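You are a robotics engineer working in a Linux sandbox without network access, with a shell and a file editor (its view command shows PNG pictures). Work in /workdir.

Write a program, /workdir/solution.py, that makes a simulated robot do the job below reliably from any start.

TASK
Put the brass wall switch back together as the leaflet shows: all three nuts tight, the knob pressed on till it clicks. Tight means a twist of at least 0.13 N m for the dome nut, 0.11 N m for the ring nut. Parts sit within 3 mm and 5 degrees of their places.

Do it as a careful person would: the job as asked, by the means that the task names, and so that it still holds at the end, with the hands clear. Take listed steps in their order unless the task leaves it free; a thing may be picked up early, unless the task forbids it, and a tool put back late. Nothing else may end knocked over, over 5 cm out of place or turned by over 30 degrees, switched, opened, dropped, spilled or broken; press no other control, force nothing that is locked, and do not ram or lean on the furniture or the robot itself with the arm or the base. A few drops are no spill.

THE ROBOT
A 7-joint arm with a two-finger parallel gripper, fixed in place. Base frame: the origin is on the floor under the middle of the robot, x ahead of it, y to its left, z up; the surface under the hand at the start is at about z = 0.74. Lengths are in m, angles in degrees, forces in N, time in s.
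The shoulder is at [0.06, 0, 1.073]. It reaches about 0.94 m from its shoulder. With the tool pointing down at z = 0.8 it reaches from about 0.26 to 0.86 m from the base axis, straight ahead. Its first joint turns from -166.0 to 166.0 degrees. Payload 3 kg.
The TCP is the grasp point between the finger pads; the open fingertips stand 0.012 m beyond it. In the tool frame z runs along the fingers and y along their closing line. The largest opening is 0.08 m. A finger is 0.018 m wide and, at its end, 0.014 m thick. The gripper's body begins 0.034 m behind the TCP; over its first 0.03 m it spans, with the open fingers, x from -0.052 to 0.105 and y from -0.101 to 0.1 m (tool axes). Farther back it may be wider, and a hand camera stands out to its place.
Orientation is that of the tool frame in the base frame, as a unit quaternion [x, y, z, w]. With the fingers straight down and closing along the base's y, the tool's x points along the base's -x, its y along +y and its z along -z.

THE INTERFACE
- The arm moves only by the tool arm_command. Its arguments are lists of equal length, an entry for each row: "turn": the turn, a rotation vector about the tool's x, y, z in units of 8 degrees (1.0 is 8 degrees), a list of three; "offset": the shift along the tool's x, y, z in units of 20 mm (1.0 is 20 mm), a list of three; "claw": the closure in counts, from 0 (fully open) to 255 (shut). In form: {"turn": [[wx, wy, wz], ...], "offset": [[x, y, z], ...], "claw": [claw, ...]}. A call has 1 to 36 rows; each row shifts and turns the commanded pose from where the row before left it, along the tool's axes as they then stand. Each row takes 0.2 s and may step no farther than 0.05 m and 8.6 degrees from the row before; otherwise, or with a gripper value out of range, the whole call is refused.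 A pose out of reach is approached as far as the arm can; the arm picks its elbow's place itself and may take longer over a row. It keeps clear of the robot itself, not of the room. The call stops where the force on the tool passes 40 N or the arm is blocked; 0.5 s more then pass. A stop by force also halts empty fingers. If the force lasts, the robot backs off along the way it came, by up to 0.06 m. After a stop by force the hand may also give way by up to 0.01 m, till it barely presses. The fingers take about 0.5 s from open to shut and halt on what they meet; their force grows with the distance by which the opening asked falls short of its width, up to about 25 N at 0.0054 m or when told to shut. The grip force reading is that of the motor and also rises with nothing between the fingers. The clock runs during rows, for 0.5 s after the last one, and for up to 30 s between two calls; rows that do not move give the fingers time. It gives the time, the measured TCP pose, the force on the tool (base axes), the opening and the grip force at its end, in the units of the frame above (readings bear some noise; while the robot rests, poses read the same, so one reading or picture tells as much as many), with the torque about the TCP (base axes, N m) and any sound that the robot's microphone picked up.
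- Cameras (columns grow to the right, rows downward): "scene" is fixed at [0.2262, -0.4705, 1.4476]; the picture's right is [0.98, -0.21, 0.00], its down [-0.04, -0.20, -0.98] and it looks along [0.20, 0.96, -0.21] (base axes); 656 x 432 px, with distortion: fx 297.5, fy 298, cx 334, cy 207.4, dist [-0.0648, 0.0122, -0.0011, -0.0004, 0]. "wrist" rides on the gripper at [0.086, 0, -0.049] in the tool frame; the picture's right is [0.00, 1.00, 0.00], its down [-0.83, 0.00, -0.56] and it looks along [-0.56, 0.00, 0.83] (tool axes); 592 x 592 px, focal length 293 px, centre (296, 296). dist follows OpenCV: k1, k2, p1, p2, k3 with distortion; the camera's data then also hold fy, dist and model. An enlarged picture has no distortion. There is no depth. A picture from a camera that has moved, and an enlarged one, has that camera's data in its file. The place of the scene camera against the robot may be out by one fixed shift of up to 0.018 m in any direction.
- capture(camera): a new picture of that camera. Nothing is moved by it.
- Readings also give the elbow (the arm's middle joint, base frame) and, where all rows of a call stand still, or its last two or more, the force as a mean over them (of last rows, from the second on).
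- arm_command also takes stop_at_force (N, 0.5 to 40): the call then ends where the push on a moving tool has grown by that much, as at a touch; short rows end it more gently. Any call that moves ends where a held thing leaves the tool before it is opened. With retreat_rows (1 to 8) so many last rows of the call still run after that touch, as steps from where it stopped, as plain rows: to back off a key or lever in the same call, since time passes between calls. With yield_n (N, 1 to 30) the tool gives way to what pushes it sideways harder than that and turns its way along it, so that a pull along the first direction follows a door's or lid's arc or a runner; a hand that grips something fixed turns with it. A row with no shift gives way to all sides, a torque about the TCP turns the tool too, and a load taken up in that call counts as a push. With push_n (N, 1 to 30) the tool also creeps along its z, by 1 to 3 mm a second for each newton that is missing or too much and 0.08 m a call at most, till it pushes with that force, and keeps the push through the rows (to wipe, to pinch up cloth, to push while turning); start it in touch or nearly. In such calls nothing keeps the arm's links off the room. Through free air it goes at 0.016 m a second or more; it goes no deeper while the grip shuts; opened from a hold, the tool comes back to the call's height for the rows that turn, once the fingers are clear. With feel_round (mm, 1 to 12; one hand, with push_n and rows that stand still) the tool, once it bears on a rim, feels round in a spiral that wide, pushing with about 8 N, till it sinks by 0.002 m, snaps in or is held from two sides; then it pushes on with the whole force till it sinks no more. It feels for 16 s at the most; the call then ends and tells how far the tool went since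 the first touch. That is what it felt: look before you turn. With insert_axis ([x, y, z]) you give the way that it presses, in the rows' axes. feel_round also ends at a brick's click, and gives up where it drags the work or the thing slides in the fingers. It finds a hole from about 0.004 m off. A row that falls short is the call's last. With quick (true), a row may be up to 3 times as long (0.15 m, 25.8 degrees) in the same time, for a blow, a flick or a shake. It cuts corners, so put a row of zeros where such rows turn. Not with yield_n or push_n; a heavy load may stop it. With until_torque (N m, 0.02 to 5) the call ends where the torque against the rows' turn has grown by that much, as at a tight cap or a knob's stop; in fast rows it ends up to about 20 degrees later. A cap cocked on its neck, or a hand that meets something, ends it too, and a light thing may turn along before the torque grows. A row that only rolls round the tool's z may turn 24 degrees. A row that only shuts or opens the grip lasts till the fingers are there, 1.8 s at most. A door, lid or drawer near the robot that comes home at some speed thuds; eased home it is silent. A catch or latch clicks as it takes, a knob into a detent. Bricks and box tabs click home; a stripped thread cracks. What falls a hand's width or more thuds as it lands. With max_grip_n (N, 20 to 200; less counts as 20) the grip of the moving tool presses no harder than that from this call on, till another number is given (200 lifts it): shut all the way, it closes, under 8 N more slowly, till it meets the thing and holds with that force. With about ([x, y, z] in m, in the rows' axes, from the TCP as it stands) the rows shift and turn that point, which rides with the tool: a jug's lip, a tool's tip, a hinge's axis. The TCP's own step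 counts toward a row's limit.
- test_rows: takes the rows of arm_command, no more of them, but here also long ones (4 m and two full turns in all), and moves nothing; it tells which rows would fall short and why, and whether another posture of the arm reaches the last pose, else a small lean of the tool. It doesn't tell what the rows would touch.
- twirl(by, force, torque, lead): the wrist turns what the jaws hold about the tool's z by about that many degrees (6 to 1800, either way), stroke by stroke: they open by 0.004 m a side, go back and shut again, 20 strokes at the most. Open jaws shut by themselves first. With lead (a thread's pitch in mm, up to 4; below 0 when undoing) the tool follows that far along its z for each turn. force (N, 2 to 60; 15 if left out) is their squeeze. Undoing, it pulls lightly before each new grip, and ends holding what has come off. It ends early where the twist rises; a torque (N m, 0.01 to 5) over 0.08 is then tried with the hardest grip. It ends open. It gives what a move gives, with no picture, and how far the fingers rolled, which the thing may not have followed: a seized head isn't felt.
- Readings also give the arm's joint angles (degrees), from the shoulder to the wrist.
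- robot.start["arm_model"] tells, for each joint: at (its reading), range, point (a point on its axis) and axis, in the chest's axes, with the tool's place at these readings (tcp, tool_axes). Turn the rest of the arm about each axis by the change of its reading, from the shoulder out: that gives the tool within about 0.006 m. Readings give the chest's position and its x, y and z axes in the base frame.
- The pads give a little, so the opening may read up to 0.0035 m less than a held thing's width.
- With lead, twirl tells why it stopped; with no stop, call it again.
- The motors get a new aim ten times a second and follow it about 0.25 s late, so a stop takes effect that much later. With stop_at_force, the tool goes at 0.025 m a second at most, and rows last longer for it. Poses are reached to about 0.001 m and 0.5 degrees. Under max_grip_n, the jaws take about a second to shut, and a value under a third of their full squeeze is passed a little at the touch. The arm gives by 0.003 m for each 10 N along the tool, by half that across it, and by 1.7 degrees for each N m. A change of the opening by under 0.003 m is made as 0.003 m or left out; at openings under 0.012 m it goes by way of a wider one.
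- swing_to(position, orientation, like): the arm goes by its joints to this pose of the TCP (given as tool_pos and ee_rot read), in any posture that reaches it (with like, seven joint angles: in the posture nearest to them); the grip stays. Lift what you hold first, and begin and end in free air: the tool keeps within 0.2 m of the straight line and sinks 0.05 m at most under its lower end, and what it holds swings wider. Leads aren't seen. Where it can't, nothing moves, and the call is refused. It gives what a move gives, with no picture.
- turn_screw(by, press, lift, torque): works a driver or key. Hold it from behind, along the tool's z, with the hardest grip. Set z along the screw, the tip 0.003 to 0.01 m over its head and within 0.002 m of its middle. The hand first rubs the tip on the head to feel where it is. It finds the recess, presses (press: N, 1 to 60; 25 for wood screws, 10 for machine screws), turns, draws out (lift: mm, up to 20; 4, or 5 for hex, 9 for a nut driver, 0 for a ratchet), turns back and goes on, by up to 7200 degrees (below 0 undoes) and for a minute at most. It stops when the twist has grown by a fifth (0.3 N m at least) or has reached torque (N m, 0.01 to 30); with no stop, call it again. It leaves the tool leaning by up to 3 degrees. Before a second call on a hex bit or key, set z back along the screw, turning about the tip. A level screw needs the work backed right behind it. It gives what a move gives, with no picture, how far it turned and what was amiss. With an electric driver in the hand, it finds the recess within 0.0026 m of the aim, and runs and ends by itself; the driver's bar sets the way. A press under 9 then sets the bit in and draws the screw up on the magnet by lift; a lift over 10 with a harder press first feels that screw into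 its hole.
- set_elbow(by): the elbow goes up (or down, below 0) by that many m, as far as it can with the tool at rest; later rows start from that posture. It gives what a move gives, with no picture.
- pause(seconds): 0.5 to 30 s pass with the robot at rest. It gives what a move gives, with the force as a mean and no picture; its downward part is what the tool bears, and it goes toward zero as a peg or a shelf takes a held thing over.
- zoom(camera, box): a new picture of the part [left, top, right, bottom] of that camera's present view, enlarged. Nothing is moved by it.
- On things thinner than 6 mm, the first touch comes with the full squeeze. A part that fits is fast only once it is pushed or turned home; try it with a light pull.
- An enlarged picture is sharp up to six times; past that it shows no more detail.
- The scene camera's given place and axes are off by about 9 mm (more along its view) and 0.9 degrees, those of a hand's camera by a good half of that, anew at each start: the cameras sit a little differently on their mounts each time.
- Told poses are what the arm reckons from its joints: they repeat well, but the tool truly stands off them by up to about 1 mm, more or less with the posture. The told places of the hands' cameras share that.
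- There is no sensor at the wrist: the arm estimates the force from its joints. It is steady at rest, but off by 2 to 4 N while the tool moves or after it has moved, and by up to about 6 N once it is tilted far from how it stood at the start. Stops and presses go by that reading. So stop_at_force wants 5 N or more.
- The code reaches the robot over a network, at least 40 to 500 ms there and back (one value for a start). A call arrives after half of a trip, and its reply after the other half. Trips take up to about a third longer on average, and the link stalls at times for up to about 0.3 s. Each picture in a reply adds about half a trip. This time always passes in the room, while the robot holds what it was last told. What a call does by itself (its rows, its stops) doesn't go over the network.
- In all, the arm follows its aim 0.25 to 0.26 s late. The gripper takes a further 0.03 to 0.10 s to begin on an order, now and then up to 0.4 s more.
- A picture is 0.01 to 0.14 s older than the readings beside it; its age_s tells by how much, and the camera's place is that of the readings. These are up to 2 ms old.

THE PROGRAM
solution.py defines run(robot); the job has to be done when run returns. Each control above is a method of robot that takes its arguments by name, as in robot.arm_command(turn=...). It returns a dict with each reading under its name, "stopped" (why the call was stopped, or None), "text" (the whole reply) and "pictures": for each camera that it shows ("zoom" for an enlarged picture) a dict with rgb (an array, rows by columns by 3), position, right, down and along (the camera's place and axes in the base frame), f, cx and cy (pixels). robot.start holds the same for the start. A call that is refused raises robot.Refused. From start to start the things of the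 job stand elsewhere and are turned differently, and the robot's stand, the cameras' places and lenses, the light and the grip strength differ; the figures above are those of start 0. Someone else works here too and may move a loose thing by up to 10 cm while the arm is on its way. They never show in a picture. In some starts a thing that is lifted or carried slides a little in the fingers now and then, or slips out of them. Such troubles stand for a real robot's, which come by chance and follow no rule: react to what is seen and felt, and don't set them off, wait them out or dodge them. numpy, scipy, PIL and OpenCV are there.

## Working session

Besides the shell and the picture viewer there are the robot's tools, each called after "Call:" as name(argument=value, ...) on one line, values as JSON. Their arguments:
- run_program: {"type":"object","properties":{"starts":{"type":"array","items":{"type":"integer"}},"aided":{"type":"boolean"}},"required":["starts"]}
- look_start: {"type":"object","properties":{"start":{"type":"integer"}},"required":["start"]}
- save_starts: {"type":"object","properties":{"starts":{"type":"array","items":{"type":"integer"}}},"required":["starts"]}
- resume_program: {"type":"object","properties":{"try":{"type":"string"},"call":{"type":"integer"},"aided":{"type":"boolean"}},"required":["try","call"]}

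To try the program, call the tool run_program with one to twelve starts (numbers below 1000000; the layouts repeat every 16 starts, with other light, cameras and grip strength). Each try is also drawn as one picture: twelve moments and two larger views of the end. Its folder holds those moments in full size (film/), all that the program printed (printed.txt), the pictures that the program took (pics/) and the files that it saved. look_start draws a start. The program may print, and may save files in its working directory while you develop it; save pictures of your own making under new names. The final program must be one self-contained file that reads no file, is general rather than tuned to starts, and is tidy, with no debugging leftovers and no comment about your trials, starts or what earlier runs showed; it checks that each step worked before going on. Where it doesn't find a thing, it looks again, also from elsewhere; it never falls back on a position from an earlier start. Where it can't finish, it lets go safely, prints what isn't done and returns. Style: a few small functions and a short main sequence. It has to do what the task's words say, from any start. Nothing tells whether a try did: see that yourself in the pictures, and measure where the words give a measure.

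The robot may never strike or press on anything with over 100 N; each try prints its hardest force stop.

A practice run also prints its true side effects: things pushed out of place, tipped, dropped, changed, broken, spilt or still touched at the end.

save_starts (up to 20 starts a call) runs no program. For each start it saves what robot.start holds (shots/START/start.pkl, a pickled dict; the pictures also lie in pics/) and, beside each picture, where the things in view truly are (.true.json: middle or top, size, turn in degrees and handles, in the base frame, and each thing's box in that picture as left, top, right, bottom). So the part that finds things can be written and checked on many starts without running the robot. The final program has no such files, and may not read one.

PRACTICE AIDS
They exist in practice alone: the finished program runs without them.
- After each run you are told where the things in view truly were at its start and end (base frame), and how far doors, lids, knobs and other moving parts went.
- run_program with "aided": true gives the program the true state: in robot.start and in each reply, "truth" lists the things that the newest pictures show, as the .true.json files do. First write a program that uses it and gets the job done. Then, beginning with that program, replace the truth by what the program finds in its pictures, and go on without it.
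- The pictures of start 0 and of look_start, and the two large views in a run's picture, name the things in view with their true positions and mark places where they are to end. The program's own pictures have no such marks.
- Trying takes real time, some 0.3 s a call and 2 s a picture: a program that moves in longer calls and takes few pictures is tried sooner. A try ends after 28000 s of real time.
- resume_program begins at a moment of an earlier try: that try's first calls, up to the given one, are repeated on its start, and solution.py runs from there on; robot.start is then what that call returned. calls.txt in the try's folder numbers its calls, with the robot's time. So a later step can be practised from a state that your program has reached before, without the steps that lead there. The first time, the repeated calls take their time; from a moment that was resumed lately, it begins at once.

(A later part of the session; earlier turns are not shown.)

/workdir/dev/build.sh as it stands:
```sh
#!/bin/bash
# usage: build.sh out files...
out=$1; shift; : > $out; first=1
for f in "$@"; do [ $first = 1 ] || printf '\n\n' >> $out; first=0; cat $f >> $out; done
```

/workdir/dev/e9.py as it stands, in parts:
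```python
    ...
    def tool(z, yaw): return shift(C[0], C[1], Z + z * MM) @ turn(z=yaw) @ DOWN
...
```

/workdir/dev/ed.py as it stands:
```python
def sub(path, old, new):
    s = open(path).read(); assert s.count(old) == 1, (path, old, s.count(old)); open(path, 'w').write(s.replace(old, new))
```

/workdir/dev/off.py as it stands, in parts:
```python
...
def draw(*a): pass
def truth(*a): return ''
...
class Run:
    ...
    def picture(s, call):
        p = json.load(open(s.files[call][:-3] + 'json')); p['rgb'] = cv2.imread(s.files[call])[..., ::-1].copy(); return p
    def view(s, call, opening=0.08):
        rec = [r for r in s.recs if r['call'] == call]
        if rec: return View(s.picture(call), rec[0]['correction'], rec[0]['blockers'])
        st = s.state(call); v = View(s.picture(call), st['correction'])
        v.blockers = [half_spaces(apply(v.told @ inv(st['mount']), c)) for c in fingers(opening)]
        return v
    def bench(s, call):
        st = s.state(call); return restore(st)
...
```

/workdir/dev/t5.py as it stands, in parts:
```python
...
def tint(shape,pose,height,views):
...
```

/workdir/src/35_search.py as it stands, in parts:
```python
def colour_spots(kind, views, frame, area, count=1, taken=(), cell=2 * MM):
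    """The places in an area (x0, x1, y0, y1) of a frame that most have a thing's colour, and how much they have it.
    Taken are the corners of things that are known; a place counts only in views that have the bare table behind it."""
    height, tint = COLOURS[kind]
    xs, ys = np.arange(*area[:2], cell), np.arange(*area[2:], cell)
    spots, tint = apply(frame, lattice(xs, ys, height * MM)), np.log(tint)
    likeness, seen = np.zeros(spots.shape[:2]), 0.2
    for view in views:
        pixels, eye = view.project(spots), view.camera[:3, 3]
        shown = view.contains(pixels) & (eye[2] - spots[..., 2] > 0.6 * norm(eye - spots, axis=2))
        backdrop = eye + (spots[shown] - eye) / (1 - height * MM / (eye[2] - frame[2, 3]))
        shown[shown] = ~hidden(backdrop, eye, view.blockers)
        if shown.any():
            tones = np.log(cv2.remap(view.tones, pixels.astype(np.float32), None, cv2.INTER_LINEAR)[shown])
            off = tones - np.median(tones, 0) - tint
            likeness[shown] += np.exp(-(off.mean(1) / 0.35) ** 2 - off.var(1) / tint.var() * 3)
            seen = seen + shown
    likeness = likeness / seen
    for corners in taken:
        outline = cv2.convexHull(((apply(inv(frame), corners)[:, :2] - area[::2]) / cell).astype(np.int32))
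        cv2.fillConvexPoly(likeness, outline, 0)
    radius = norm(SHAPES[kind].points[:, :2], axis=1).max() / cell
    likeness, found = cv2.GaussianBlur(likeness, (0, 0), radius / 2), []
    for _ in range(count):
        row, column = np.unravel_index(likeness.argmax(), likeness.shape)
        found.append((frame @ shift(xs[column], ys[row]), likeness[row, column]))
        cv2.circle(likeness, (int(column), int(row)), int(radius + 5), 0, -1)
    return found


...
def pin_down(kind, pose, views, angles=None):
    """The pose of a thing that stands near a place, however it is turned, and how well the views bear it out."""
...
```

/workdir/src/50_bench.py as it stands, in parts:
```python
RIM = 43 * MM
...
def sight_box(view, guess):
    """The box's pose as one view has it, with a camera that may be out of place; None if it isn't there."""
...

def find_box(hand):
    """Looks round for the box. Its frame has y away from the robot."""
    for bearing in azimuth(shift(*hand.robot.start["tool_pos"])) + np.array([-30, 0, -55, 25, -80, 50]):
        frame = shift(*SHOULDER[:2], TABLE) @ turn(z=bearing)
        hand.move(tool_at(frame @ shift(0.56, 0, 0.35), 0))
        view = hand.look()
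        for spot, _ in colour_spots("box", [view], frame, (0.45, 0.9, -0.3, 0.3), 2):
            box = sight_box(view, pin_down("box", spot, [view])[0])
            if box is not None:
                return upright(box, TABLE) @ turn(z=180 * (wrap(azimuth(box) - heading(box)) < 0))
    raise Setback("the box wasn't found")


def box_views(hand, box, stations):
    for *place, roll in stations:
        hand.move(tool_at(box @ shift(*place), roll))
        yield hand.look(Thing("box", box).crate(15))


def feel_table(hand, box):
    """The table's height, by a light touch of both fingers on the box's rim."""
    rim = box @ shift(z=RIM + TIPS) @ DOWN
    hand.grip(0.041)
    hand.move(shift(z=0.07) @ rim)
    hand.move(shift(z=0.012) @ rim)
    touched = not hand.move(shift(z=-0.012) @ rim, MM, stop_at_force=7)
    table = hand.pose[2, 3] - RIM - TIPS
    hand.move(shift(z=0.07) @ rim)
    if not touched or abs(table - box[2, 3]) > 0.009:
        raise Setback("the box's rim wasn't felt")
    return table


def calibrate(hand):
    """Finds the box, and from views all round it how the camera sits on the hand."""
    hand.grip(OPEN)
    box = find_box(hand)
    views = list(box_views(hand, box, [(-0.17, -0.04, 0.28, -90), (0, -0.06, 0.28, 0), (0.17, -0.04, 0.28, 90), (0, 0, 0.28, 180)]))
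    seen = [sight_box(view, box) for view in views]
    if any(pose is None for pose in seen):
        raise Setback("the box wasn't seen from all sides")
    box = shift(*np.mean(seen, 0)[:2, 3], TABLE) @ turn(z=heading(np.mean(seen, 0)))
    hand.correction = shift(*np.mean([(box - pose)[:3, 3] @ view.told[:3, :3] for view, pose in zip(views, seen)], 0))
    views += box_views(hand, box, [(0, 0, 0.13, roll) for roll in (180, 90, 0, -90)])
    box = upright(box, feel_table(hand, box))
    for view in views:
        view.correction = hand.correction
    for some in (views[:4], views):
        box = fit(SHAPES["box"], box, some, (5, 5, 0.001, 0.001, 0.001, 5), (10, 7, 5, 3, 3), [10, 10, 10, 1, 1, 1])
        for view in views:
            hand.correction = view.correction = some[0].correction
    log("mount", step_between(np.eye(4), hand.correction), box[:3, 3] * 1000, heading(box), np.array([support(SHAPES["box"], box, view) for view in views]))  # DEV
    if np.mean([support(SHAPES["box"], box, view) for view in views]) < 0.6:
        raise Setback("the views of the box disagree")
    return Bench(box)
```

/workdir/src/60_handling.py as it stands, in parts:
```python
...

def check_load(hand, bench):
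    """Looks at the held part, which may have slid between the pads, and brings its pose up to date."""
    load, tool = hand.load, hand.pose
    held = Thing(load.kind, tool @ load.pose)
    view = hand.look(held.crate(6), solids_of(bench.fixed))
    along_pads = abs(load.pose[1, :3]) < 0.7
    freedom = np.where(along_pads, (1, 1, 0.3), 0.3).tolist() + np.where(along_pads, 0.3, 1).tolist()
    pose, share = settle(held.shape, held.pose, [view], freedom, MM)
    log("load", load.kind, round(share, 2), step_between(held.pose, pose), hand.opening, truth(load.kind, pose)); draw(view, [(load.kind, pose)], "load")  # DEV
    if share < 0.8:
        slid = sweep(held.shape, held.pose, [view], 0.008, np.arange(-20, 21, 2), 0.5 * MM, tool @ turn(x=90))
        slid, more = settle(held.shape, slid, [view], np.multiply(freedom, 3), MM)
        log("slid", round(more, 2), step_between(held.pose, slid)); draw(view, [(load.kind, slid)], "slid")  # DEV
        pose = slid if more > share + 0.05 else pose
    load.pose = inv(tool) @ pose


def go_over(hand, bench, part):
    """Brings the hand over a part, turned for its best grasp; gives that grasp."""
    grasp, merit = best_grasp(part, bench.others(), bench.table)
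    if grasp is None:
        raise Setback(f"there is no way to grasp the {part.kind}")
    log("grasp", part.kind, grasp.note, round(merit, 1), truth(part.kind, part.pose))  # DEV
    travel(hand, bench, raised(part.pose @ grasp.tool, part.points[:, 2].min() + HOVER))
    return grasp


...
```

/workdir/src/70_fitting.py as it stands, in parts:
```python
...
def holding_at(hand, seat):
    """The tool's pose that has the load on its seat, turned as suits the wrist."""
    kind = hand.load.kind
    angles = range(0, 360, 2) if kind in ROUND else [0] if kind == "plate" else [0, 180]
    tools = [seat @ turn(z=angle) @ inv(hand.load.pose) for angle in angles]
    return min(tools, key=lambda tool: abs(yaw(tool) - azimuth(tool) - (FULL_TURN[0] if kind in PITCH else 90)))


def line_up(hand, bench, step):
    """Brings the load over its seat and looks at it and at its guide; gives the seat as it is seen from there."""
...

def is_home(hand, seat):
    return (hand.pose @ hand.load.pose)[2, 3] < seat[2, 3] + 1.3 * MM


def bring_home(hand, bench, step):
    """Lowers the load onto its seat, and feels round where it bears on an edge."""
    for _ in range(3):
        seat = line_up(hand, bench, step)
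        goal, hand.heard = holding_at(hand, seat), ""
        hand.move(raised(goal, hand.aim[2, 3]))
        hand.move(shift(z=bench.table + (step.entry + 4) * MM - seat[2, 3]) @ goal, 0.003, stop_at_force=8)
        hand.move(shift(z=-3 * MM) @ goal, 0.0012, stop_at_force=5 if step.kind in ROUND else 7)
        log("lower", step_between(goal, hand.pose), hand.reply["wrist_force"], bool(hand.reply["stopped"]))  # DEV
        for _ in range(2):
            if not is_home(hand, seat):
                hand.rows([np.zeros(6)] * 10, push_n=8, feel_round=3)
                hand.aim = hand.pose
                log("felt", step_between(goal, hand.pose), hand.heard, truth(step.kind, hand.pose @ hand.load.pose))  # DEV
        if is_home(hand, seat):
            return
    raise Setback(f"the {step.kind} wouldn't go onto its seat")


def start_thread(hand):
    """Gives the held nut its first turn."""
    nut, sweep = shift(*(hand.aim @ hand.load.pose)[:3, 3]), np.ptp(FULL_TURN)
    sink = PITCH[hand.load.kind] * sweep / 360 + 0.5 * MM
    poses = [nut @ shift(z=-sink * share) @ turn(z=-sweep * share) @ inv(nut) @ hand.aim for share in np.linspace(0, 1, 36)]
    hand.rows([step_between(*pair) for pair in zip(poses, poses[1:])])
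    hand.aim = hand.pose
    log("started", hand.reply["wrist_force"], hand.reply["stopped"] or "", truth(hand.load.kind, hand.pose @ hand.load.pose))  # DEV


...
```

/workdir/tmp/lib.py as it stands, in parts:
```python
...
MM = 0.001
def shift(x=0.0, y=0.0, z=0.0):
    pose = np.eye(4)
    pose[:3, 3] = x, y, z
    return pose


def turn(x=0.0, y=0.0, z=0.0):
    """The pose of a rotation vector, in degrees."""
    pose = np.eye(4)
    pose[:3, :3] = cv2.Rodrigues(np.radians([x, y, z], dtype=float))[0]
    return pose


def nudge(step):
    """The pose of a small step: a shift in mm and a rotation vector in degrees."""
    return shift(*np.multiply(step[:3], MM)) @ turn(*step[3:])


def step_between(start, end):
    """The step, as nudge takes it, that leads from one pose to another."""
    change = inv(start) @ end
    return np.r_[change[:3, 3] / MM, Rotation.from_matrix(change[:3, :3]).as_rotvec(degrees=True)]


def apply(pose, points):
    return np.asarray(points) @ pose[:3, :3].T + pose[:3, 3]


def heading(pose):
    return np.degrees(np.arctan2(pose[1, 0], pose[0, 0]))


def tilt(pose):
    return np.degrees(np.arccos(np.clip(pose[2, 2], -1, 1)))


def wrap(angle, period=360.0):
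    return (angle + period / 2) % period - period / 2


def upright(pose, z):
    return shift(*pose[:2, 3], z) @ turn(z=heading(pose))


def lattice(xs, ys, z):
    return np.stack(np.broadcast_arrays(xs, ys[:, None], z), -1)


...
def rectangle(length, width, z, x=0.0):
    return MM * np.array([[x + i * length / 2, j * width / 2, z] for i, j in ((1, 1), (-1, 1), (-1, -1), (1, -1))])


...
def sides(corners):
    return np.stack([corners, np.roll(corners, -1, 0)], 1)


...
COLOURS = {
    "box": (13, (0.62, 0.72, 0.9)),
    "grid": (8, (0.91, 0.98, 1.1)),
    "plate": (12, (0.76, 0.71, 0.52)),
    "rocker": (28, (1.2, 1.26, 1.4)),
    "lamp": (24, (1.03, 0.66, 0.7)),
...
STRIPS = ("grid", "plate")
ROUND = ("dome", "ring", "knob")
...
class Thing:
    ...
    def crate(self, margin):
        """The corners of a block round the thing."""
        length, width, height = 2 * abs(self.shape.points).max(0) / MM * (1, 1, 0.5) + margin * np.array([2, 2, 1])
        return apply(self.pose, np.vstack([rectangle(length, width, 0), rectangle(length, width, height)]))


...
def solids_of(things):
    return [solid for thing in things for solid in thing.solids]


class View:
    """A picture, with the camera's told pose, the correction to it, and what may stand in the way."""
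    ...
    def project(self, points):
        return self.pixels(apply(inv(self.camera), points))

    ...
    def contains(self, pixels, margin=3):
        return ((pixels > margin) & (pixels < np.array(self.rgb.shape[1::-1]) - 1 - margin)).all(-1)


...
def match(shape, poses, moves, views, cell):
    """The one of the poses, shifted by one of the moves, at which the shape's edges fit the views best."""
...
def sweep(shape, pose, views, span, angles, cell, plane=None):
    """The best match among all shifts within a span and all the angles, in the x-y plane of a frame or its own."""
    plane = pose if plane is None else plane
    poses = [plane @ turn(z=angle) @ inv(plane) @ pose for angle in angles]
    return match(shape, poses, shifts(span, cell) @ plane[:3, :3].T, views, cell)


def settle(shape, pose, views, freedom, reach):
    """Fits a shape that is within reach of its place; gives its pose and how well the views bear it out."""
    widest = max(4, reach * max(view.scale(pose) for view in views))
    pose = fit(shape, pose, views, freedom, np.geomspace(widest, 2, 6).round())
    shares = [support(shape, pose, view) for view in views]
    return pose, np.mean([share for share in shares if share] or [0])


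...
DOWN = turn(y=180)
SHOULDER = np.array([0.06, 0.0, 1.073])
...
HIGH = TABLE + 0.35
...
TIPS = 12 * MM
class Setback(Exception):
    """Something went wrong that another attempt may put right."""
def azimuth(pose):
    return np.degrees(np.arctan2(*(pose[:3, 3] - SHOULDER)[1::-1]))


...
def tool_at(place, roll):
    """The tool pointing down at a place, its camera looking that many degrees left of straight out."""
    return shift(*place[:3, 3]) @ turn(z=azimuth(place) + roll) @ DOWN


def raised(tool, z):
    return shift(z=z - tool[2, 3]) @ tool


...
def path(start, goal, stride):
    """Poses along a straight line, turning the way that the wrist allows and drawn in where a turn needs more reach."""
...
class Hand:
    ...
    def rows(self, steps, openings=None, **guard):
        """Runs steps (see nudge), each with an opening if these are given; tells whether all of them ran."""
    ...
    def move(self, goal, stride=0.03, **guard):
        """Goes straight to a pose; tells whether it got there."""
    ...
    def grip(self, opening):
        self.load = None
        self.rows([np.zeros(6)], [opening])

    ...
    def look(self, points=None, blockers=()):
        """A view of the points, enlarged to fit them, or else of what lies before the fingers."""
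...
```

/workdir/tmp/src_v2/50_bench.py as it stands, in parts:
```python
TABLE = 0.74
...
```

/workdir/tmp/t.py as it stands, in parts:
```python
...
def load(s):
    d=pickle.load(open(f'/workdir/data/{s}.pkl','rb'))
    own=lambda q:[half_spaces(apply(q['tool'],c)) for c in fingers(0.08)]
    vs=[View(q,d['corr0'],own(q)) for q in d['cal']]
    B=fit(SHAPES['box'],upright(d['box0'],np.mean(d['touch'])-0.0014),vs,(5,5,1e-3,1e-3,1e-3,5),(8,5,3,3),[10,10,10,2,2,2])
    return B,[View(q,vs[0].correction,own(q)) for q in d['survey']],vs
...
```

```bash
cd /workdir; python - <<'EOF'
exec(open('dev/ed.py').read())
s = open('src/60_handling.py').read()
a, b = s.index('def check_load'), s.index('def go_over')
s = s[:a] + '''def sight_load(held, tool, view):
    """The pose of a held part. One view hardly tells its distance, so the likeliest causes are tried first: it sits
    as it was taken, it has slid down or aside between the pads, it lies there in any other way."""
    along_pads = abs(tool[:3, 1] @ held.pose[:3, :3]) < 0.7
    freedom = np.where(along_pads, (1, 1, 0.3), 0.3).tolist() + np.where(along_pads, 0.3, 1).tolist()
    pose, share = settle(held.shape, held.pose, [view], freedom, MM)
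    if share < 0.8:
        moves = np.vstack([np.outer(np.arange(1.2, 9, 0.4), (0, 0, -MM)), np.outer(np.arange(-1.6, 1.7, 0.4), tool[:3, 0] * MM)])
        swings = [tool @ turn(y=angle) @ inv(tool) @ held.pose for angle in (range(-8, 9) if held.kind in STRIPS else [0])]
        slid, more = settle(held.shape, match(held.shape, swings, moves, [view], 0.5 * MM), [view], freedom, MM)
        log("slid", round(more, 2), step_between(held.pose, slid))  # DEV
        pose, share = (slid, more) if more > share + 0.05 else (pose, share)
    if share < 0.55:
        askew = sweep(held.shape, held.pose, [view], 0.008, np.arange(-20, 21, 2), 0.5 * MM, tool @ turn(x=90))
        askew, more = settle(held.shape, askew, [view], np.multiply(freedom, 3), MM)
        log("askew", round(more, 2), step_between(held.pose, askew))  # DEV
        pose, share = (askew, more) if more > share + 0.25 else (pose, share)
    log("load", held.kind, round(share, 2), step_between(held.pose, pose), truth(held.kind, pose)); draw(view, [(held.kind, pose), (held.kind, held.pose)], "load")  # DEV
    return pose


def check_load(hand, bench):
    """Looks at the held part and brings its pose up to date."""
    held = Thing(hand.load.kind, hand.pose @ hand.load.pose)
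    hand.load.pose = inv(hand.pose) @ sight_load(held, hand.pose, hand.look(held.crate(8), solids_of(bench.fixed)))


''' + s[b:]
open('src/60_handling.py', 'w').write(s)
EOF
cat > dev/t23.py <<'EOF'
"""The load check on saved pictures: new estimate against old estimate and truth."""
exec(open('/workdir/dev/off.py').read())
import re
NAMES = dict(grid='switch grid', rocker='rocker switch', dimmer='dimmer module', lamp='pilot lamp', plate='brass cover plate', dome='dome nut', ring='ring nut', knob='dimmer knob')
for name in [os.path.basename(p) for a in sys.argv[1:] for p in sorted(glob.glob('/workdir/runs/' + a))]:
    r = Run(name); L = open(r.dir + '/log.txt').read().split('\n'); rows = []
    for rec in [x for x in r.recs if x['tag'] == 'load']:
        i = [i for i, l in enumerate(L) if l.startswith('%d ' % rec['call']) and ' load ' in l][0]
        kind, pose = rec['items'][0]; prior = pose @ inv(nudge([float(x) for x in re.search(r'\[([^\]]*)\]', L[i]).group(1).split()]))
        old = pose; sl = [x for x in r.recs if x['tag'] == 'slid' and x['call'] == rec['call']]
        if sl and float(L[i + 1].split()[3]) > float(L[i].split()[4]) + 0.05: old = sl[0]['items'][0][1]
        l = rec['last']; tool = shift(*l['tool_pos']) @ turn(*Rotation.from_quat(l['ee_rot']).as_rotvec(degrees=True))
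        notes = []
        def log(*a): notes.append('%s %.2f' % (a[0], a[1] if a[0] != 'load' else a[2]))
        new = sight_load(Thing(kind, prior), tool, r.view(rec['call']))
        c = [np.array(t['centre']) for t in l.get('truth', []) if t['name'] == NAMES[kind]]
        mid = lambda p: Thing(kind, p).middle
        err = lambda p: (min(c, key=lambda t: norm(t - mid(p))) - mid(p)) * 1000 if c else np.zeros(3)
        rows.append((kind, rec['call'], err(old), err(new), (new - prior)[:3, 3] @ tool[:3, :3] * 1000, (old - prior)[:3, 3] @ tool[:3, :3] * 1000, tilt(prior), L[i].split()[4], notes))
    bias = np.median([x[3] for x in rows], 0)
    print(name, 'n', len(rows), 'rms old %.2f new %.2f' % tuple(np.sqrt(np.mean([norm(x[k] - bias) ** 2 for x in rows])) for k in (2, 3)), flush=True)
    for x in rows:
        if norm(x[4] - x[5]) > 1.2 or norm(x[3] - bias) > 2: print('    ', x[0], x[1], 'err old %.1f new %.1f' % (norm(x[2] - bias), norm(x[3] - bias)), 'move old', x[5], 'new', x[4], 'tilt %.0f' % x[6], x[7], ' '.join(x[8]))
EOF
(python dev/t23.py '027_*' '038_*' > tmp/o1.txt 2>&1 &) ; sleep 2; python dev/t23.py '031_*' '034_start3[2345]' '034_start43' > tmp/o2.txt 2>&1; sleep 20; cat tmp/o1.txt tmp/o2.txt | cut -c1-170
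```

```text
027_start0 n 12 rms old 0.64 new 0.66
027_start1 n 12 rms old 0.63 new 0.63
027_start10 n 13 rms old 1.05 new 0.90
     dimmer 114 err old 2.5 new 1.1 move old [ 1.  -0.1  0.4] new [-0.5 -0.2  2.1] tilt 0 0.47 slid 0.63 load 0.63
     plate 221 err old 0.3 new 1.4 move old [-0.1 -0.   0.2] new [-0.9 -0.3  1.3] tilt 0 0.77 slid 0.88 load 0.88
027_start11 n 14 rms old 0.63 new 0.61
027_start2 n 12 rms old 0.73 new 0.73
027_start3 n 13 rms old 0.74 new 0.76
027_start4 n 13 rms old 0.67 new 0.66
027_start5 n 20 rms old 0.59 new 0.59
     rocker 223 err old 0.8 new 0.6 move old [ 0.5  0.3 -0.5] new [ 1.8  0.4 -0.1] tilt 0 0.47 slid 0.62 load 0.62
027_start6 n 13 rms old 0.98 new 1.00
027_start7 n 12 rms old 0.67 new 0.67
027_start8 n 12 rms old 0.75 new 0.72
027_start9 n 13 rms old 1.58 new 0.67
     plate 207 err old 5.2 new 0.6 move old [-0.5 -0.1  0.2] new [0.4 0.  5.7] tilt 0 0.56 slid 0.93 load 0.93
038_start44 n 12 rms old 0.00 new 0.00
     dimmer 150 err old 0.0 new 0.0 move old [-1.3  0.1  1.1] new [-0.2  0.   0.4] tilt 0 0.62 slid 0.51 load 0.60
     dome 326 err old 0.0 new 0.0 move old [-2.5  0.3  1.4] new [-0.6  0.4 -0.1] tilt 0 0.55 slid 0.64 load 0.64
038_start45 n 14 rms old 0.00 new 0.00
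     dome 293 err old 0.0 new 0.0 move old [-1.7  0.1  1.3] new [-0.1  0.1  0.1] tilt 0 0.63 slid 0.63 load 0.62
     dome 352 err old 0.0 new 0.0 move old [-1.5 -0.2  1.2] new [-0.1 -0.2  0.1] tilt 0 0.61 slid 0.60 load 0.61
038_start46 n 11 rms old 0.00 new 0.00
038_start47 n 14 rms old 0.00 new 0.00
     knob 498 err old 0.0 new 0.0 move old [-2.9 -0.2  2.2] new [-1.1  0.  -0.2] tilt 102 0.56 slid 0.84 load 0.84
038_start48 n 14 rms old 0.00 new 0.00
     rocker 74 err old 0.0 new 0.0 move old [-2.8  0.2  0.5] new [-0.7  0.2 -0.1] tilt 0 0.58 slid 0.60 load 0.58
     dome 288 err old 0.0 new 0.0 move old [-3.6  0.4  1.9] new [-0.5  0.5 -0.1] tilt 0 0.56 slid 0.59 load 0.58
     dome 404 err old 0.0 new 0.0 move old [-1.3 -0.4  1.3] new [ 0.  -0.3  0.1] tilt 0 0.55 slid 0.53 askew 0.69 load 0.54
038_start49 n 13 rms old 0.00 new 0.00
038_start50 n 12 rms old 0.00 new 0.00
038_start51 n 14 rms old 0.00 new 0.00
     dome 349 err old 0.0 new 0.0 move old [-3.1  0.5  1.6] new [-0.   0.1  0.2] tilt 0 0.61 slid 0.54 load 0.61
     dome 409 err old 0.0 new 0.0 move old [-2.1 -0.1  1.7] new [ 0.3 -0.2  0.2] tilt 0 0.53 slid 0.51 askew 0.74 load 0.55
038_start52 n 13 rms old 0.00 new 0.00
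038_start53 n 21 rms old 0.00 new 0.00
     plate 613 err old 0.0 new 0.0 move old [-0.9 -0.7 -1.7] new [-0.9  0.1 -0.3] tilt 0 0.51 slid 0.52 askew 0.75 load 0.51
     plate 880 err old 0.0 new 0.0 move old [-0.9 -0.5 -1.4] new [-1.1  0.1 -0.3] tilt 0 0.4 slid 0.55 load 0.55
038_start54 n 12 rms old 0.00 new 0.00
     dome 52 err old 0.0 new 0.0 move old [-1.  -0.1  1.3] new [ 0.3 -0.1  0.1] tilt 0 0.58 slid 0.56 load 0.60
038_start55 n 12 rms old 0.00 new 0.00
     dome 438 err old 0.0 new 0.0 move old [-1.6  0.1  1.4] new [-0.3 -0.1  0.2] tilt 0 0.59 slid 0.57 load 0.58
031_start12 n 12 rms old 0.66 new 0.59
031_start13 n 13 rms old 0.83 new 0.81
031_start14 n 11 rms old 0.73 new 0.73
031_start15 n 13 rms old 1.04 new 0.91
     dome 420 err old 1.8 new 0.9 move old [-3.3  0.4  0.9] new [-2.   0.4  0.2] tilt 0 0.64 slid 0.72 load 0.72
031_start18 n 12 rms old 0.66 new 0.65
031_start19 n 14 rms old 1.05 new 0.87
     dome 307 err old 2.3 new 0.8 move old [-2.7 -0.5  1.8] new [-0.2 -0.6  0.1] tilt 0 0.6 slid 0.62 load 0.60
031_start21 n 17 rms old 0.68 new 0.64
     dome 430 err old 1.7 new 0.9 move old [-1.3 -0.6  1.2] new [ 0.1 -0.5  0.4] tilt 0 0.66 slid 0.65 load 0.68
031_start22 n 12 rms old 1.05 new 0.82
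     dome 352 err old 1.9 new 1.2 move old [-3.2  0.6  1.9] new [0.1 0.5 0.2] tilt 0 0.6 slid 0.51 load 0.59
031_start24 n 12 rms old 0.91 new 0.79
     dome 288 err old 2.0 new 0.8 move old [-3.  -0.   1.7] new [-0.3 -0.   0.2] tilt 0 0.6 slid 0.58 load 0.61
031_start26 n 13 rms old 0.76 new 0.69
031_start27 n 1 rms old 0.12 new 0.00
031_start29 n 13 rms old 0.72 new 0.68
     rocker 80 err old 0.9 new 0.4 move old [-2.7  0.4  0.2] new [-1.1  0.2 -0.1] tilt 0 0.54 slid 0.57 askew 0.63 load 0.54
034_start32 n 17 rms old 0.79 new 0.74
     dome 654 err old 1.4 new 0.6 move old [ 0.9 -0.  -1.1] new [-0.2  0.1 -0.3] tilt 0 0.62 slid 0.59 load 0.64
034_start33 n 4 rms old 0.54 new 0.51
034_start34 n 6 rms old 0.79 new 0.65
     rocker 105 err old 1.3 new 0.7 move old [-1.8 -0.1  0.8] new [-0.1 -0.1  0.4] tilt 0 0.6 slid 0.61 load 0.61
034_start35 n 17 rms old 1.86 new 1.41
     rocker 168 err old 1.2 new 2.3 move old [-2.1 -0.4  1.9] new [-0.8 -0.   0.3] tilt 0 0.46 slid 0.45 askew 0.68 load 0.45
     lamp 296 err old 2.4 new 2.2 move old [0.4 0.2 1.5] new [0.3 0.2 1.3] tilt 0 0.55 slid 0.91 load 0.91
     ring 384 err old 2.3 new 0.8 move old [1.3 0.3 0.5] new [-0.1  0.2  1.4] tilt 0 0.59 slid 0.75 load 0.75
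     plate 431 err old 5.0 new 1.6 move old [-4.  -0.2  5.3] new [0.1 0.  5.4] tilt 0 0.25 slid 0.38 askew 0.43 load 0.38
     ring 585 err old 0.4 new 1.8 move old [-1.3 -0.3  2.5] new [ 0.  -0.3  1.7] tilt 0 0.18 slid 0.63 load 0.63
     dome 710 err old 2.2 new 1.0 move old [ 2.3 -0.7  1. ] new [-0.5 -0.5  1.7] tilt 0 0.37 slid 0.52 askew 0.63 load 0.52
034_start43 n 20 rms old 1.96 new 1.19
     dimmer 70 err old 1.6 new 0.5 move old [-1.4 -0.2  1.3] new [-0.2 -0.2  0.1] tilt 0 0.71 slid 0.68 load 0.70
     rocker 173 err old 1.8 new 0.8 move old [-1.9 -0.1  5.2] new [-0.6 -0.1  4.7] tilt 0 0.26 slid 0.71 load 0.71
     rocker 184 err old 1.8 new 4.2 move old [-2.7 -0.   4.1] new [ 0.1 -0.2 -0. ] tilt 0 0.38 slid 0.38 askew 0.55 load 0.38
     dome 523 err old 7.6 new 1.3 move old [-6.6 -0.1  4.8] new [-1.2 -0.3 -0.2] tilt 105 0.49 slid 0.87 load 0.87
     dome 607 err old 1.9 new 1.3 move old [-3.9  0.3  2.2] new [-1.5  0.1  0. ] tilt 105 0.31 slid 0.64 load 0.64
```

```bash
cd /workdir; python - <<'EOF'
exec(open('dev/ed.py').read())
s = open('src/70_fitting.py').read()
a, b = s.index('def is_home'), s.index('def start_thread')
s = s[:a] + '''def is_home(hand, seat):
    """Whether the load is down, or so nearly down that no edge can still hold it up."""
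    return (hand.pose @ hand.load.pose)[2, 3] < seat[2, 3] + (1.3 if hand.load.kind in ROUND else 4) * MM


def bring_home(hand, bench, step):
    """Lowers the load onto its seat, and feels round where it bears on an edge."""
    for _ in range(4):
        seat = line_up(hand, bench, step)
        if apply(inv(hand.load.pose), (0, 0, TIPS))[2] < 0:
            raise Setback(f"the fingers reach below the {step.kind}")
        goal, hand.heard = holding_at(hand, seat), ""
        hand.move(raised(goal, hand.aim[2, 3]))
        hand.move(shift(z=bench.table + (step.entry + 4) * MM - seat[2, 3]) @ goal, 0.003, stop_at_force=8)
        hand.move(shift(z=-3 * MM) @ goal, 0.0012, stop_at_force=5 if step.kind in ROUND else 7)
        log("lower", step_between(goal, hand.pose), hand.reply["wrist_force"], bool(hand.reply["stopped"]))  # DEV
        if not is_home(hand, seat):
            hand.rows([np.zeros(6)] * 10, push_n=8, feel_round=3)
            hand.aim = hand.pose
            log("felt", step_between(goal, hand.pose), hand.heard, truth(step.kind, hand.pose @ hand.load.pose))  # DEV
        if is_home(hand, seat):
            return
    raise Setback(f"the {step.kind} wouldn't go onto its seat")


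''' + s[b:]
open('src/70_fitting.py', 'w').write(s)

s = open('src/50_bench.py').read()
a, b = s.index('def feel_table'), s.index('def calibrate')
s = s[:a] + '''def feel_table(hand, box):
    """The table's height, by light touches of both fingers on the box's rim. A stop may come early, never late, so
    the lower of two counts."""
    rim, heights = box @ shift(z=RIM + TIPS) @ DOWN, []
    hand.grip(0.041)
    hand.move(shift(z=0.07) @ rim)
    for _ in range(2):
        hand.move(shift(z=0.012) @ rim)
        if not hand.move(shift(z=-0.012) @ rim, MM, stop_at_force=7):
            heights.append(hand.pose[2, 3] - RIM - TIPS)
    hand.move(shift(z=0.07) @ rim)
    log("touches", np.array(heights) * 1000)  # DEV
    if len(heights) < 2 or abs(min(heights) - box[2, 3]) > 0.009:
        raise Setback("the box's rim wasn't felt")
    return min(heights)


''' + s[b:]
a, b = s.index('def find_box'), s.index('def box_views')
s = s[:a] + '''def outward(bearing):
    """A frame at the table's height under the shoulder, with its x along a bearing."""
    return shift(*SHOULDER[:2], TABLE) @ turn(z=bearing)


def spot_box(view, bearing, spread):
    """The pose near a bearing at which a view most shows a white case on a dark blue base, and how much it does."""
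    places = apply(outward(bearing), lattice(np.arange(0.45, 0.9, 0.006), np.arange(-spread, spread, 0.006), 0).reshape(-1, 3))
    case = np.linspace((-0.07, 0, 0.036), (0.07, 0, 0.036), 9)
    base, around = (np.vstack([np.linspace(*side, 5, endpoint=False) for side in sides(rectangle(*size))])
                    for size in ((202, 84, 13), (270, 150, 0)))
    best = None, -1.0
    for angle in range(0, 180, 9):
        pixels = [view.project(places[:, None] + apply(turn(z=angle), points)) for points in (case, base, around)]
        white, blue, table = (tones_at(view, spots) for spots in pixels)
        likeness = (alike(blue - np.median(table, 1, keepdims=True), COLOURS["box"][1]).mean(1) * view.contains(pixels[1]).mean(1)
                    * (np.median(white, 1) - np.median(blue, 1)).mean(1).clip(0, 0.5) * 2)
        best = max(best, (shift(*places[likeness.argmax()]) @ turn(z=angle), likeness.max()), key=lambda pair: pair[1])
    return best


def find_box(hand):
    """Seeks the box in the scene camera's picture and looks at the likeliest places from close by. Its frame has y
    away from the robot."""
    scene = View(hand.robot.capture(camera="scene")["pictures"]["scene"], np.eye(4))
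    first = azimuth(shift(*hand.robot.start["tool_pos"]))
    guesses = [spot_box(scene, first + aside, 0.13) for aside in range(-80, 81, 20)]
    for guess, _ in sorted(guesses, key=lambda pair: -pair[1]):
        for bearing in np.linspace(azimuth(hand.aim), azimuth(guess), 3)[1:]:
            hand.move(tool_at(outward(bearing) @ shift(0.56, 0, HIGH - TABLE), 0))
        view = hand.look()
        guess, likeness = spot_box(view, azimuth(guess), 0.25)
        log("spot", likeness, guess[:3, 3] * 1000)  # DEV
        box = sight_box(view, pin_down("box", guess, [view])[0]) if likeness > 0.25 else None
        if box is not None:
            return upright(box, TABLE) @ turn(z=180 * (wrap(azimuth(box) - heading(box)) < 0))
    raise Setback("the box wasn't found")


''' + s[b:]
open('src/50_bench.py', 'w').write(s)

sub('src/35_search.py', '''def colour_spots(''', '''def tones_at(view, pixels):
    return np.log(cv2.remap(view.tones, pixels.astype(np.float32), None, cv2.INTER_LINEAR, borderMode=cv2.BORDER_REPLICATE))


def alike(tones, tint):
    """How much tones, taken against the table's, are like a tint in brightness and in hue (0 to 1)."""
    off = tones - np.log(tint)
    return np.exp(-(off.mean(-1) / 0.35) ** 2 - off.var(-1) / np.log(tint).var() * 3)


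def colour_spots(''')
sub('src/35_search.py', "    spots, tint = apply(frame, lattice(xs, ys, height * MM)), np.log(tint)\n", "    spots = apply(frame, lattice(xs, ys, height * MM))\n")
sub('src/35_search.py', '''            tones = np.log(cv2.remap(view.tones, pixels.astype(np.float32), None, cv2.INTER_LINEAR)[shown])
            off = tones - np.median(tones, 0) - tint
            likeness[shown] += np.exp(-(off.mean(1) / 0.35) ** 2 - off.var(1) / tint.var() * 3)
''', '''            tones = tones_at(view, pixels)[shown]
            likeness[shown] += alike(tones - np.median(tones, 0), tint)
''')
EOF
cat > dev/t24.py <<'EOF'
"""The box in the scene pictures, and in the first wrist views."""
exec(open('/workdir/dev/off.py').read())
boxes = pickle.load(open('/workdir/tmp/boxes2.pkl', 'rb'))
if sys.argv[1] == 'scene':
    for s in sorted(int(os.path.basename(p)) for p in glob.glob('/workdir/shots/*')):
        d = pickle.load(open(f'/workdir/shots/{s}/start.pkl', 'rb')); B = boxes[s % 16]; t0 = time.time()
        v = View(d['pictures']['scene'], np.eye(4)); first = azimuth(shift(*d['tool_pos']))
        g = [spot_box(v, first + a, 0.13) for a in range(-80, 81, 20)]
        near = [norm((p - B)[:2, 3]) < 0.12 for p, _ in g]
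        t, f = max([l for n, (_, l) in zip(near, g) if n] or [0]), max(l for n, (_, l) in zip(near, g) if not n)
        print('%d:%.0f/%.0f%s' % (s, t * 100, f * 100, ' BAD' if f >= t else ''), end='  ', flush=True)
    print('%.1fs' % (time.time() - t0))
else:
    for name in [os.path.basename(p) for a in sys.argv[1:] for p in sorted(glob.glob('/workdir/runs/' + a))]:
        r = Run(name); B = boxes[int(name.split('start')[1]) % 16]; out = []
        calls = sorted({int(l.split()[0]) for l in open(r.dir + '/log.txt') if ' sight ' in l})[:-1][:6]
        for c in calls:
            if c not in r.files: continue
            v = View(r.picture(c), np.eye(4)); p, l = spot_box(v, azimuth(v.told), 0.25)
            out.append('%s%.0f' % ('T' if norm((p - B)[:2, 3]) < 0.04 else 'f', l * 100))
        print(name, ' '.join(out), end=' | ', flush=True)
EOF
(python dev/t24.py scene > tmp/o1.txt 2>&1 &) ; sleep 2; python dev/t24.py '038_*' '034_*' '031_*' > tmp/o2.txt 2>&1; sleep 120; cat tmp/o1.txt; echo; cat tmp/o2.txt
```

```text
0:55/17  1:40/10  2:39/36  3:45/11  4:18/45 BAD  5:59/30  6:34/21  7:46/7  8:43/24  9:48/20  10:37/15  11:31/10  12:51/22  13:50/12  14:47/15  15:39/11  46:48/10  52:45/17  55:55/21  1000:55/13  1001:45/36  1002:49/39  1003:54/10  1004:41/5  1005:47/10  1006:55/8  1007:39/9  1008:49/28  1009:51/19  1010:64/28  1011:48/13  1012:50/12  1013:51/26  1014:50/9  1015:36/22  1027:43/14  2000:48/31  2001:49/12  2002:51/20  2003:47/6  2004:55/30  2005:48/19  2006:35/13  2007:55/31  2008:62/33  2009:51/13  2010:55/9  2011:51/8  2012:48/6  2013:60/24  2014:43/7  2015:47/19  2019:49/12  2035:47/17  2051:46/13  2067:51/30  3.6s

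038_start44 f6 T48 | 038_start45 f20 T63 | 038_start46 f3 f8 f6 T35 f24 T71 | 038_start47 T73 | 038_start48 T18 f3 T69 | 038_start49 T61 | 038_start50 f7 f25 f4 T65 | 038_start51 f4 T58 | 038_start52 f2 f8 f5 T30 f14 T70 | 038_start53 f13 T63 | 038_start54 f16 T80 | 038_start55 f2 f5 f13 f16 f18 f2 | 034_start32 T68 | 034_start33 f5 T37 | 034_start34 T67 | 034_start35 f9 T60 | 034_start36 f16 T62 | 034_start37 f10 T59 | 034_start38 f17 T74 | 034_start39 T70 | 034_start40 f8 T64 | 034_start41 f6 T72 | 034_start42 f5 T28 f2 T63 | 034_start43 f14 T71 | 031_start12 f17 T31 f5 T54 | 031_start13 T73 | 031_start14 T33 f3 T72 | 031_start15 T65 | 031_start18 T73 | 031_start19 f3 f9 f7 T59 | 031_start21 f2 f4 f9 T42 | 031_start22 f3 f7 f3 T69 | 031_start24 f6 f14 f2 T67 | 031_start26 f23 T72 | 031_start27 f12 T73 | 031_start29 f3 f5 f4 T37 f11 T71 | 
```

```bash
cd /workdir && ls src dev runs | head -150 && wc -l src/*
```

```text
dev:
build.sh
c1.py
c2.py
cal0.py
e1.py
e2.py
e3.py
e4.py
e5.py
e6.py
e7.py
e8.py
e9.py
ed.py
final.py
geo.py
helper.py
layouts.py
lib0.py
lib1.py
mont.py
off.py
resume.py
stat.py
sum.sh
t1.py
t10.py
t11.py
t12.py
t13.py
t14.py
t15.py
t16.py
t17.py
t18.py
t19.py
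t2.py
t20.py
t21.py
t22.py
t23.py
t24.py
t3.py
t4.py
t5.py
t6.py
t7.py
t8.py
t9.py
truth.py
x1.py
x10.py
x11.py
x2.py
x3.py
x4.py
x4run.py
x6.py
x7.py
x8.py
x9.py

runs:
002_start1
003_start0
004_start0
005_start0
006_start0
007_start0
008_start0
009_start0
010_start0
011_start0
012_start0
013_start0
014_start0
015_start0
015_start11
016_start1
016_start10
016_start12
016_start13
016_start2
016_start3
016_start4
016_start5
016_start6
016_start7
016_start8
016_start9
017_start14
017_start15
018_start0
019_start0
019_start4
019_start9
020_start0
020_start1
020_start10
020_start11
020_start12
020_start13
020_start2
020_start3
020_start5
020_start6
020_start7
020_start8
021_start0
022_start0
023_start0
024_start0
025_start0
026_start16
026_start17
026_start20
026_start23
026_start25
026_start28
027_start0
027_start1
027_start10
027_start11
027_start2
027_start3
027_start4
027_start5
027_start6
027_start7
027_start8
027_start9
028_start3
029_start3
030_start3
031_start12
031_start13
031_start14
031_start15
031_start18
031_start19
031_start21
031_start22
031_start24
031_start26
031_start27
031_start29
032_start27
033_start27
034_start32
   10 src/00_head.py
  100 src/10_geometry.py
  126 src/20_parts.py
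  116 src/30_vision.py
   86 src/35_search.py
   47 src/37_fallen.py
  146 src/40_hand.py
  111 src/45_room.py
  121 src/50_bench.py
   98 src/55_survey.py
  174 src/60_handling.py
  160 src/70_fitting.py
   45 src/90_main.py
 1340 total
```

```bash
cd /workdir && cat src/00_head* src/1* src/2*
```

```text
"""Puts the brass wall switch together: grid, four modules, cover plate, three nuts, knob."""
from contextlib import suppress
from dataclasses import dataclass
from itertools import chain

import cv2
import numpy as np
from numpy.linalg import inv, norm
from scipy.spatial import ConvexHull, cKDTree
from scipy.spatial.transform import Rotation
MM = 0.001


def shift(x=0.0, y=0.0, z=0.0):
    pose = np.eye(4)
    pose[:3, 3] = x, y, z
    return pose


def turn(x=0.0, y=0.0, z=0.0):
    """The pose of a rotation vector, in degrees."""
    pose = np.eye(4)
    pose[:3, :3] = cv2.Rodrigues(np.radians([x, y, z], dtype=float))[0]
    return pose


def nudge(step):
    """The pose of a small step: a shift in mm and a rotation vector in degrees."""
    return shift(*np.multiply(step[:3], MM)) @ turn(*step[3:])


def step_between(start, end):
    """The step, as nudge takes it, that leads from one pose to another."""
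    change = inv(start) @ end
    return np.r_[change[:3, 3] / MM, Rotation.from_matrix(change[:3, :3]).as_rotvec(degrees=True)]


def apply(pose, points):
    return np.asarray(points) @ pose[:3, :3].T + pose[:3, 3]


def heading(pose):
    return np.degrees(np.arctan2(pose[1, 0], pose[0, 0]))


def tilt(pose):
    return np.degrees(np.arccos(np.clip(pose[2, 2], -1, 1)))


def wrap(angle, period=360.0):
    return (angle + period / 2) % period - period / 2


def upright(pose, z):
    return shift(*pose[:2, 3], z) @ turn(z=heading(pose))


def lattice(xs, ys, z):
    return np.stack(np.broadcast_arrays(xs, ys[:, None], z), -1)


def shifts(span, cell):
    """All level shifts within a span."""
    steps = np.arange(-span, span + cell / 2, cell)
    return lattice(steps, steps, 0).reshape(-1, 3)


def rectangle(length, width, z, x=0.0):
    return MM * np.array([[x + i * length / 2, j * width / 2, z] for i, j in ((1, 1), (-1, 1), (-1, -1), (1, -1))])


def circle(diameter, z, x=0.0, y=0.0):
    angles = np.linspace(0, 2 * np.pi, 24, endpoint=False)
    return MM * np.c_[x + diameter / 2 * np.cos(angles), y + diameter / 2 * np.sin(angles), np.full(24, z)]


def sides(corners):
    return np.stack([corners, np.roll(corners, -1, 0)], 1)


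def half_spaces(corners):
    return np.unique(ConvexHull(corners).equations.round(7), axis=0)


class Shape:
    """A rigid thing as convex solids, the edges that show on it and points on its surface. Its origin is the
    middle of its foot; measures are given in mm."""

    def __init__(self):
        self.solids, self.rounds, self.edges, self.points = [], [], np.zeros((0, 2, 3)), np.zeros((0, 3))

    def solid(self, corners, points):
        self.solids.append(half_spaces(corners))
        self.points = np.vstack([self.points, corners, points])
        return self

    def marks(self, *loops):
        self.edges = np.concatenate([self.edges] + [sides(loop) for loop in loops])
        return self

    def block(self, length, width, bottom, top, taper=0.0):
        low, high = rectangle(length, width, bottom), rectangle(length - 2 * taper, width - 2 * taper, top)
        self.edges = np.concatenate([self.edges, np.stack([low, high], 1)])
        xs, ys = (np.linspace(-half, half, int(half / 0.003) + 2) for half in high[0, :2])
        return self.marks(low, high).solid(np.vstack([low, high]), lattice(xs, ys, top * MM).reshape(-1, 3))

    def turned(self, *profile, x=0.0):
        """A round solid from its (diameter, height) pairs."""
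        self.rounds.append(np.vstack([circle(diameter, z, x) for diameter, z in profile]))
        return self.solid(self.rounds[-1], self.rounds[-1].mean(0))
STUDS = (-76.0, 76.0)
WINDOWS = (-46.5, -15.5, 15.5, 46.5)


def module():
    return Shape().block(22, 34, 1, 20).block(27, 42, 20, 28)


def strip(thickness):
    return Shape().block(176, 58, 0, thickness).marks(*(circle(6, thickness, x) for x in STUDS))


def back_box():
    box = Shape().block(220, 100, 0, 13.4).block(176.3, 58.2, 15.3, 41.8).marks(rectangle(170, 53, 42.7))
    for x in STUDS:
        box.turned((5, 42), (5, 68), (3, 70), x=x).marks(*(circle(7.3, 15, np.sign(x) * 98, y) for y in (-38, 38)))
    return box


def leaflet():
    face = MM * np.array([[210, 0, 1], [-210, 0, 1], [-210, 138, 264], [210, 138, 264]])
    points = np.linspace(np.linspace(face[0], face[1], 36), np.linspace(face[3], face[2], 36), 26).reshape(-1, 3)
    return Shape().marks(face).solid(np.vstack([face, face + (0, 2 * MM, -MM)]), points)


SHAPES = {
    "box": back_box(),
    "leaflet": leaflet(),
    "grid": strip(8).marks(*(rectangle(23, 35, 8, x) for x in WINDOWS)),
    "plate": strip(12).marks(*(rectangle(17.4, 29.4, 12, x) for x in WINDOWS[:2]),
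                             circle(11.4, 12, WINDOWS[2]), circle(13.4, 12, WINDOWS[3])),
    "rocker": module().block(16, 28, 28, 34.3).block(16, 28, 34.3, 37.5, taper=2),
    "dimmer": module().turned((10, 28), (10, 37), (8.5, 38)).turned((6, 38), (6, 50), (4, 51)),
    "lamp": module().turned((12, 28), (12, 33.7), (8, 36.5)).marks(circle(8, 36.5)),
    "dome": Shape().turned((17.7, 0), (17.7, 8.5), (17, 10.2), (15.5, 11.7), (13, 13), (9.6, 14.1), (5.6, 14.8), (1.2, 15))
                   .marks(circle(17.2, 0), circle(7.8, 0)),
    "ring": Shape().turned((17.5, 0), (17.5, 8)).marks(circle(17.3, 8), circle(10.8, 8), circle(17, 0), circle(10.8, 0)),
    "knob": Shape().turned((26.8, 0), (26.8, 17), (24, 20)).marks(circle(24, 20), circle(26.2, 0), circle(21, 0)),
}

# The height at which each thing's colour is sought, and that colour against the table's.
COLOURS = {
    "box": (13, (0.62, 0.72, 0.9)),
    "grid": (8, (0.91, 0.98, 1.1)),
    "plate": (12, (0.76, 0.71, 0.52)),
    "rocker": (28, (1.2, 1.26, 1.4)),
    "lamp": (24, (1.03, 0.66, 0.7)),
    "dimmer": (24, (0.62, 0.66, 0.75)),
    "knob": (15, (0.62, 0.66, 0.75)),
    "dome": (8, (0.87, 0.81, 0.6)),
    "ring": (6, (0.8, 0.85, 0.94)),
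}
# The other ways that a part can lie on a flat top, as turns about its x and y.
LIES = {
    "rocker": [(0, 82), (78, 0), (0, 135), (133, 0), (180, 0)],
    "dimmer": [(0, 82), (78, 0), (0, 117), (130, 0)],
    "lamp": [(0, 82), (78, 0), (0, 138), (153, 0)],
    "dome": [(0, 90), (0, 180)],
    "knob": [(0, 90), (0, 180)],
    "ring": [(0, 90)],
}
STRIPS = ("grid", "plate")
ROUND = ("dome", "ring", "knob")
PITCH = {"dome": 0.8 * MM, "ring": 1.5 * MM}
TWIST = {"dome": 0.13, "ring": 0.11}


@dataclass(eq=False)
class Step:
    """A part's place along the box, the thing that guides it there, and the heights of its foot over the table (mm):
    where it meets the guide, where it lies when it is put on, and where it sits when it is screwed or pressed home."""
    kind: str
    x: float
    guide: str
    entry: float
    lying: float
    home: float

    def rest(self, box):
        return box @ shift(self.x * MM, 0, self.lying * MM)

    def seat(self, box):
        return box @ shift(self.x * MM, 0, self.home * MM)


STEPS = [Step("grid", 0, "box", 70, 43, 43),
         *(Step(kind, x, "grid", 51, 31, 31) for kind, x in zip(("rocker", "rocker", "dimmer", "lamp"), WINDOWS)),
         Step("plate", 0, "box", 72, 51, 51),
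         Step("ring", WINDOWS[2], "dimmer", 72.3, 72.3, 63),
         *(Step("dome", x, "box", 68, 68, 63) for x in STUDS),
         Step("knob", WINDOWS[2], "ring", 82, 67.5, 65.5)]


@dataclass(eq=False)
class Thing:
    kind: str
    pose: np.ndarray

    @property
    def shape(self):
        return SHAPES[self.kind]

    @property
    def points(self):
        return apply(self.pose, self.shape.points)

    @property
    def middle(self):
        return apply(self.pose, (0, 0, self.shape.points[:, 2].max() / 2))

    @property
    def solids(self):
        return [planes @ inv(self.pose) for planes in self.shape.solids]

    def crate(self, margin):
        """The corners of a block round the thing."""
        length, width, height = 2 * abs(self.shape.points).max(0) / MM * (1, 1, 0.5) + margin * np.array([2, 2, 1])
        return apply(self.pose, np.vstack([rectangle(length, width, 0), rectangle(length, width, height)]))


def points_of(things):
    return np.vstack([thing.points for thing in things])


def solids_of(things):
    return [solid for thing in things for solid in thing.solids]
```

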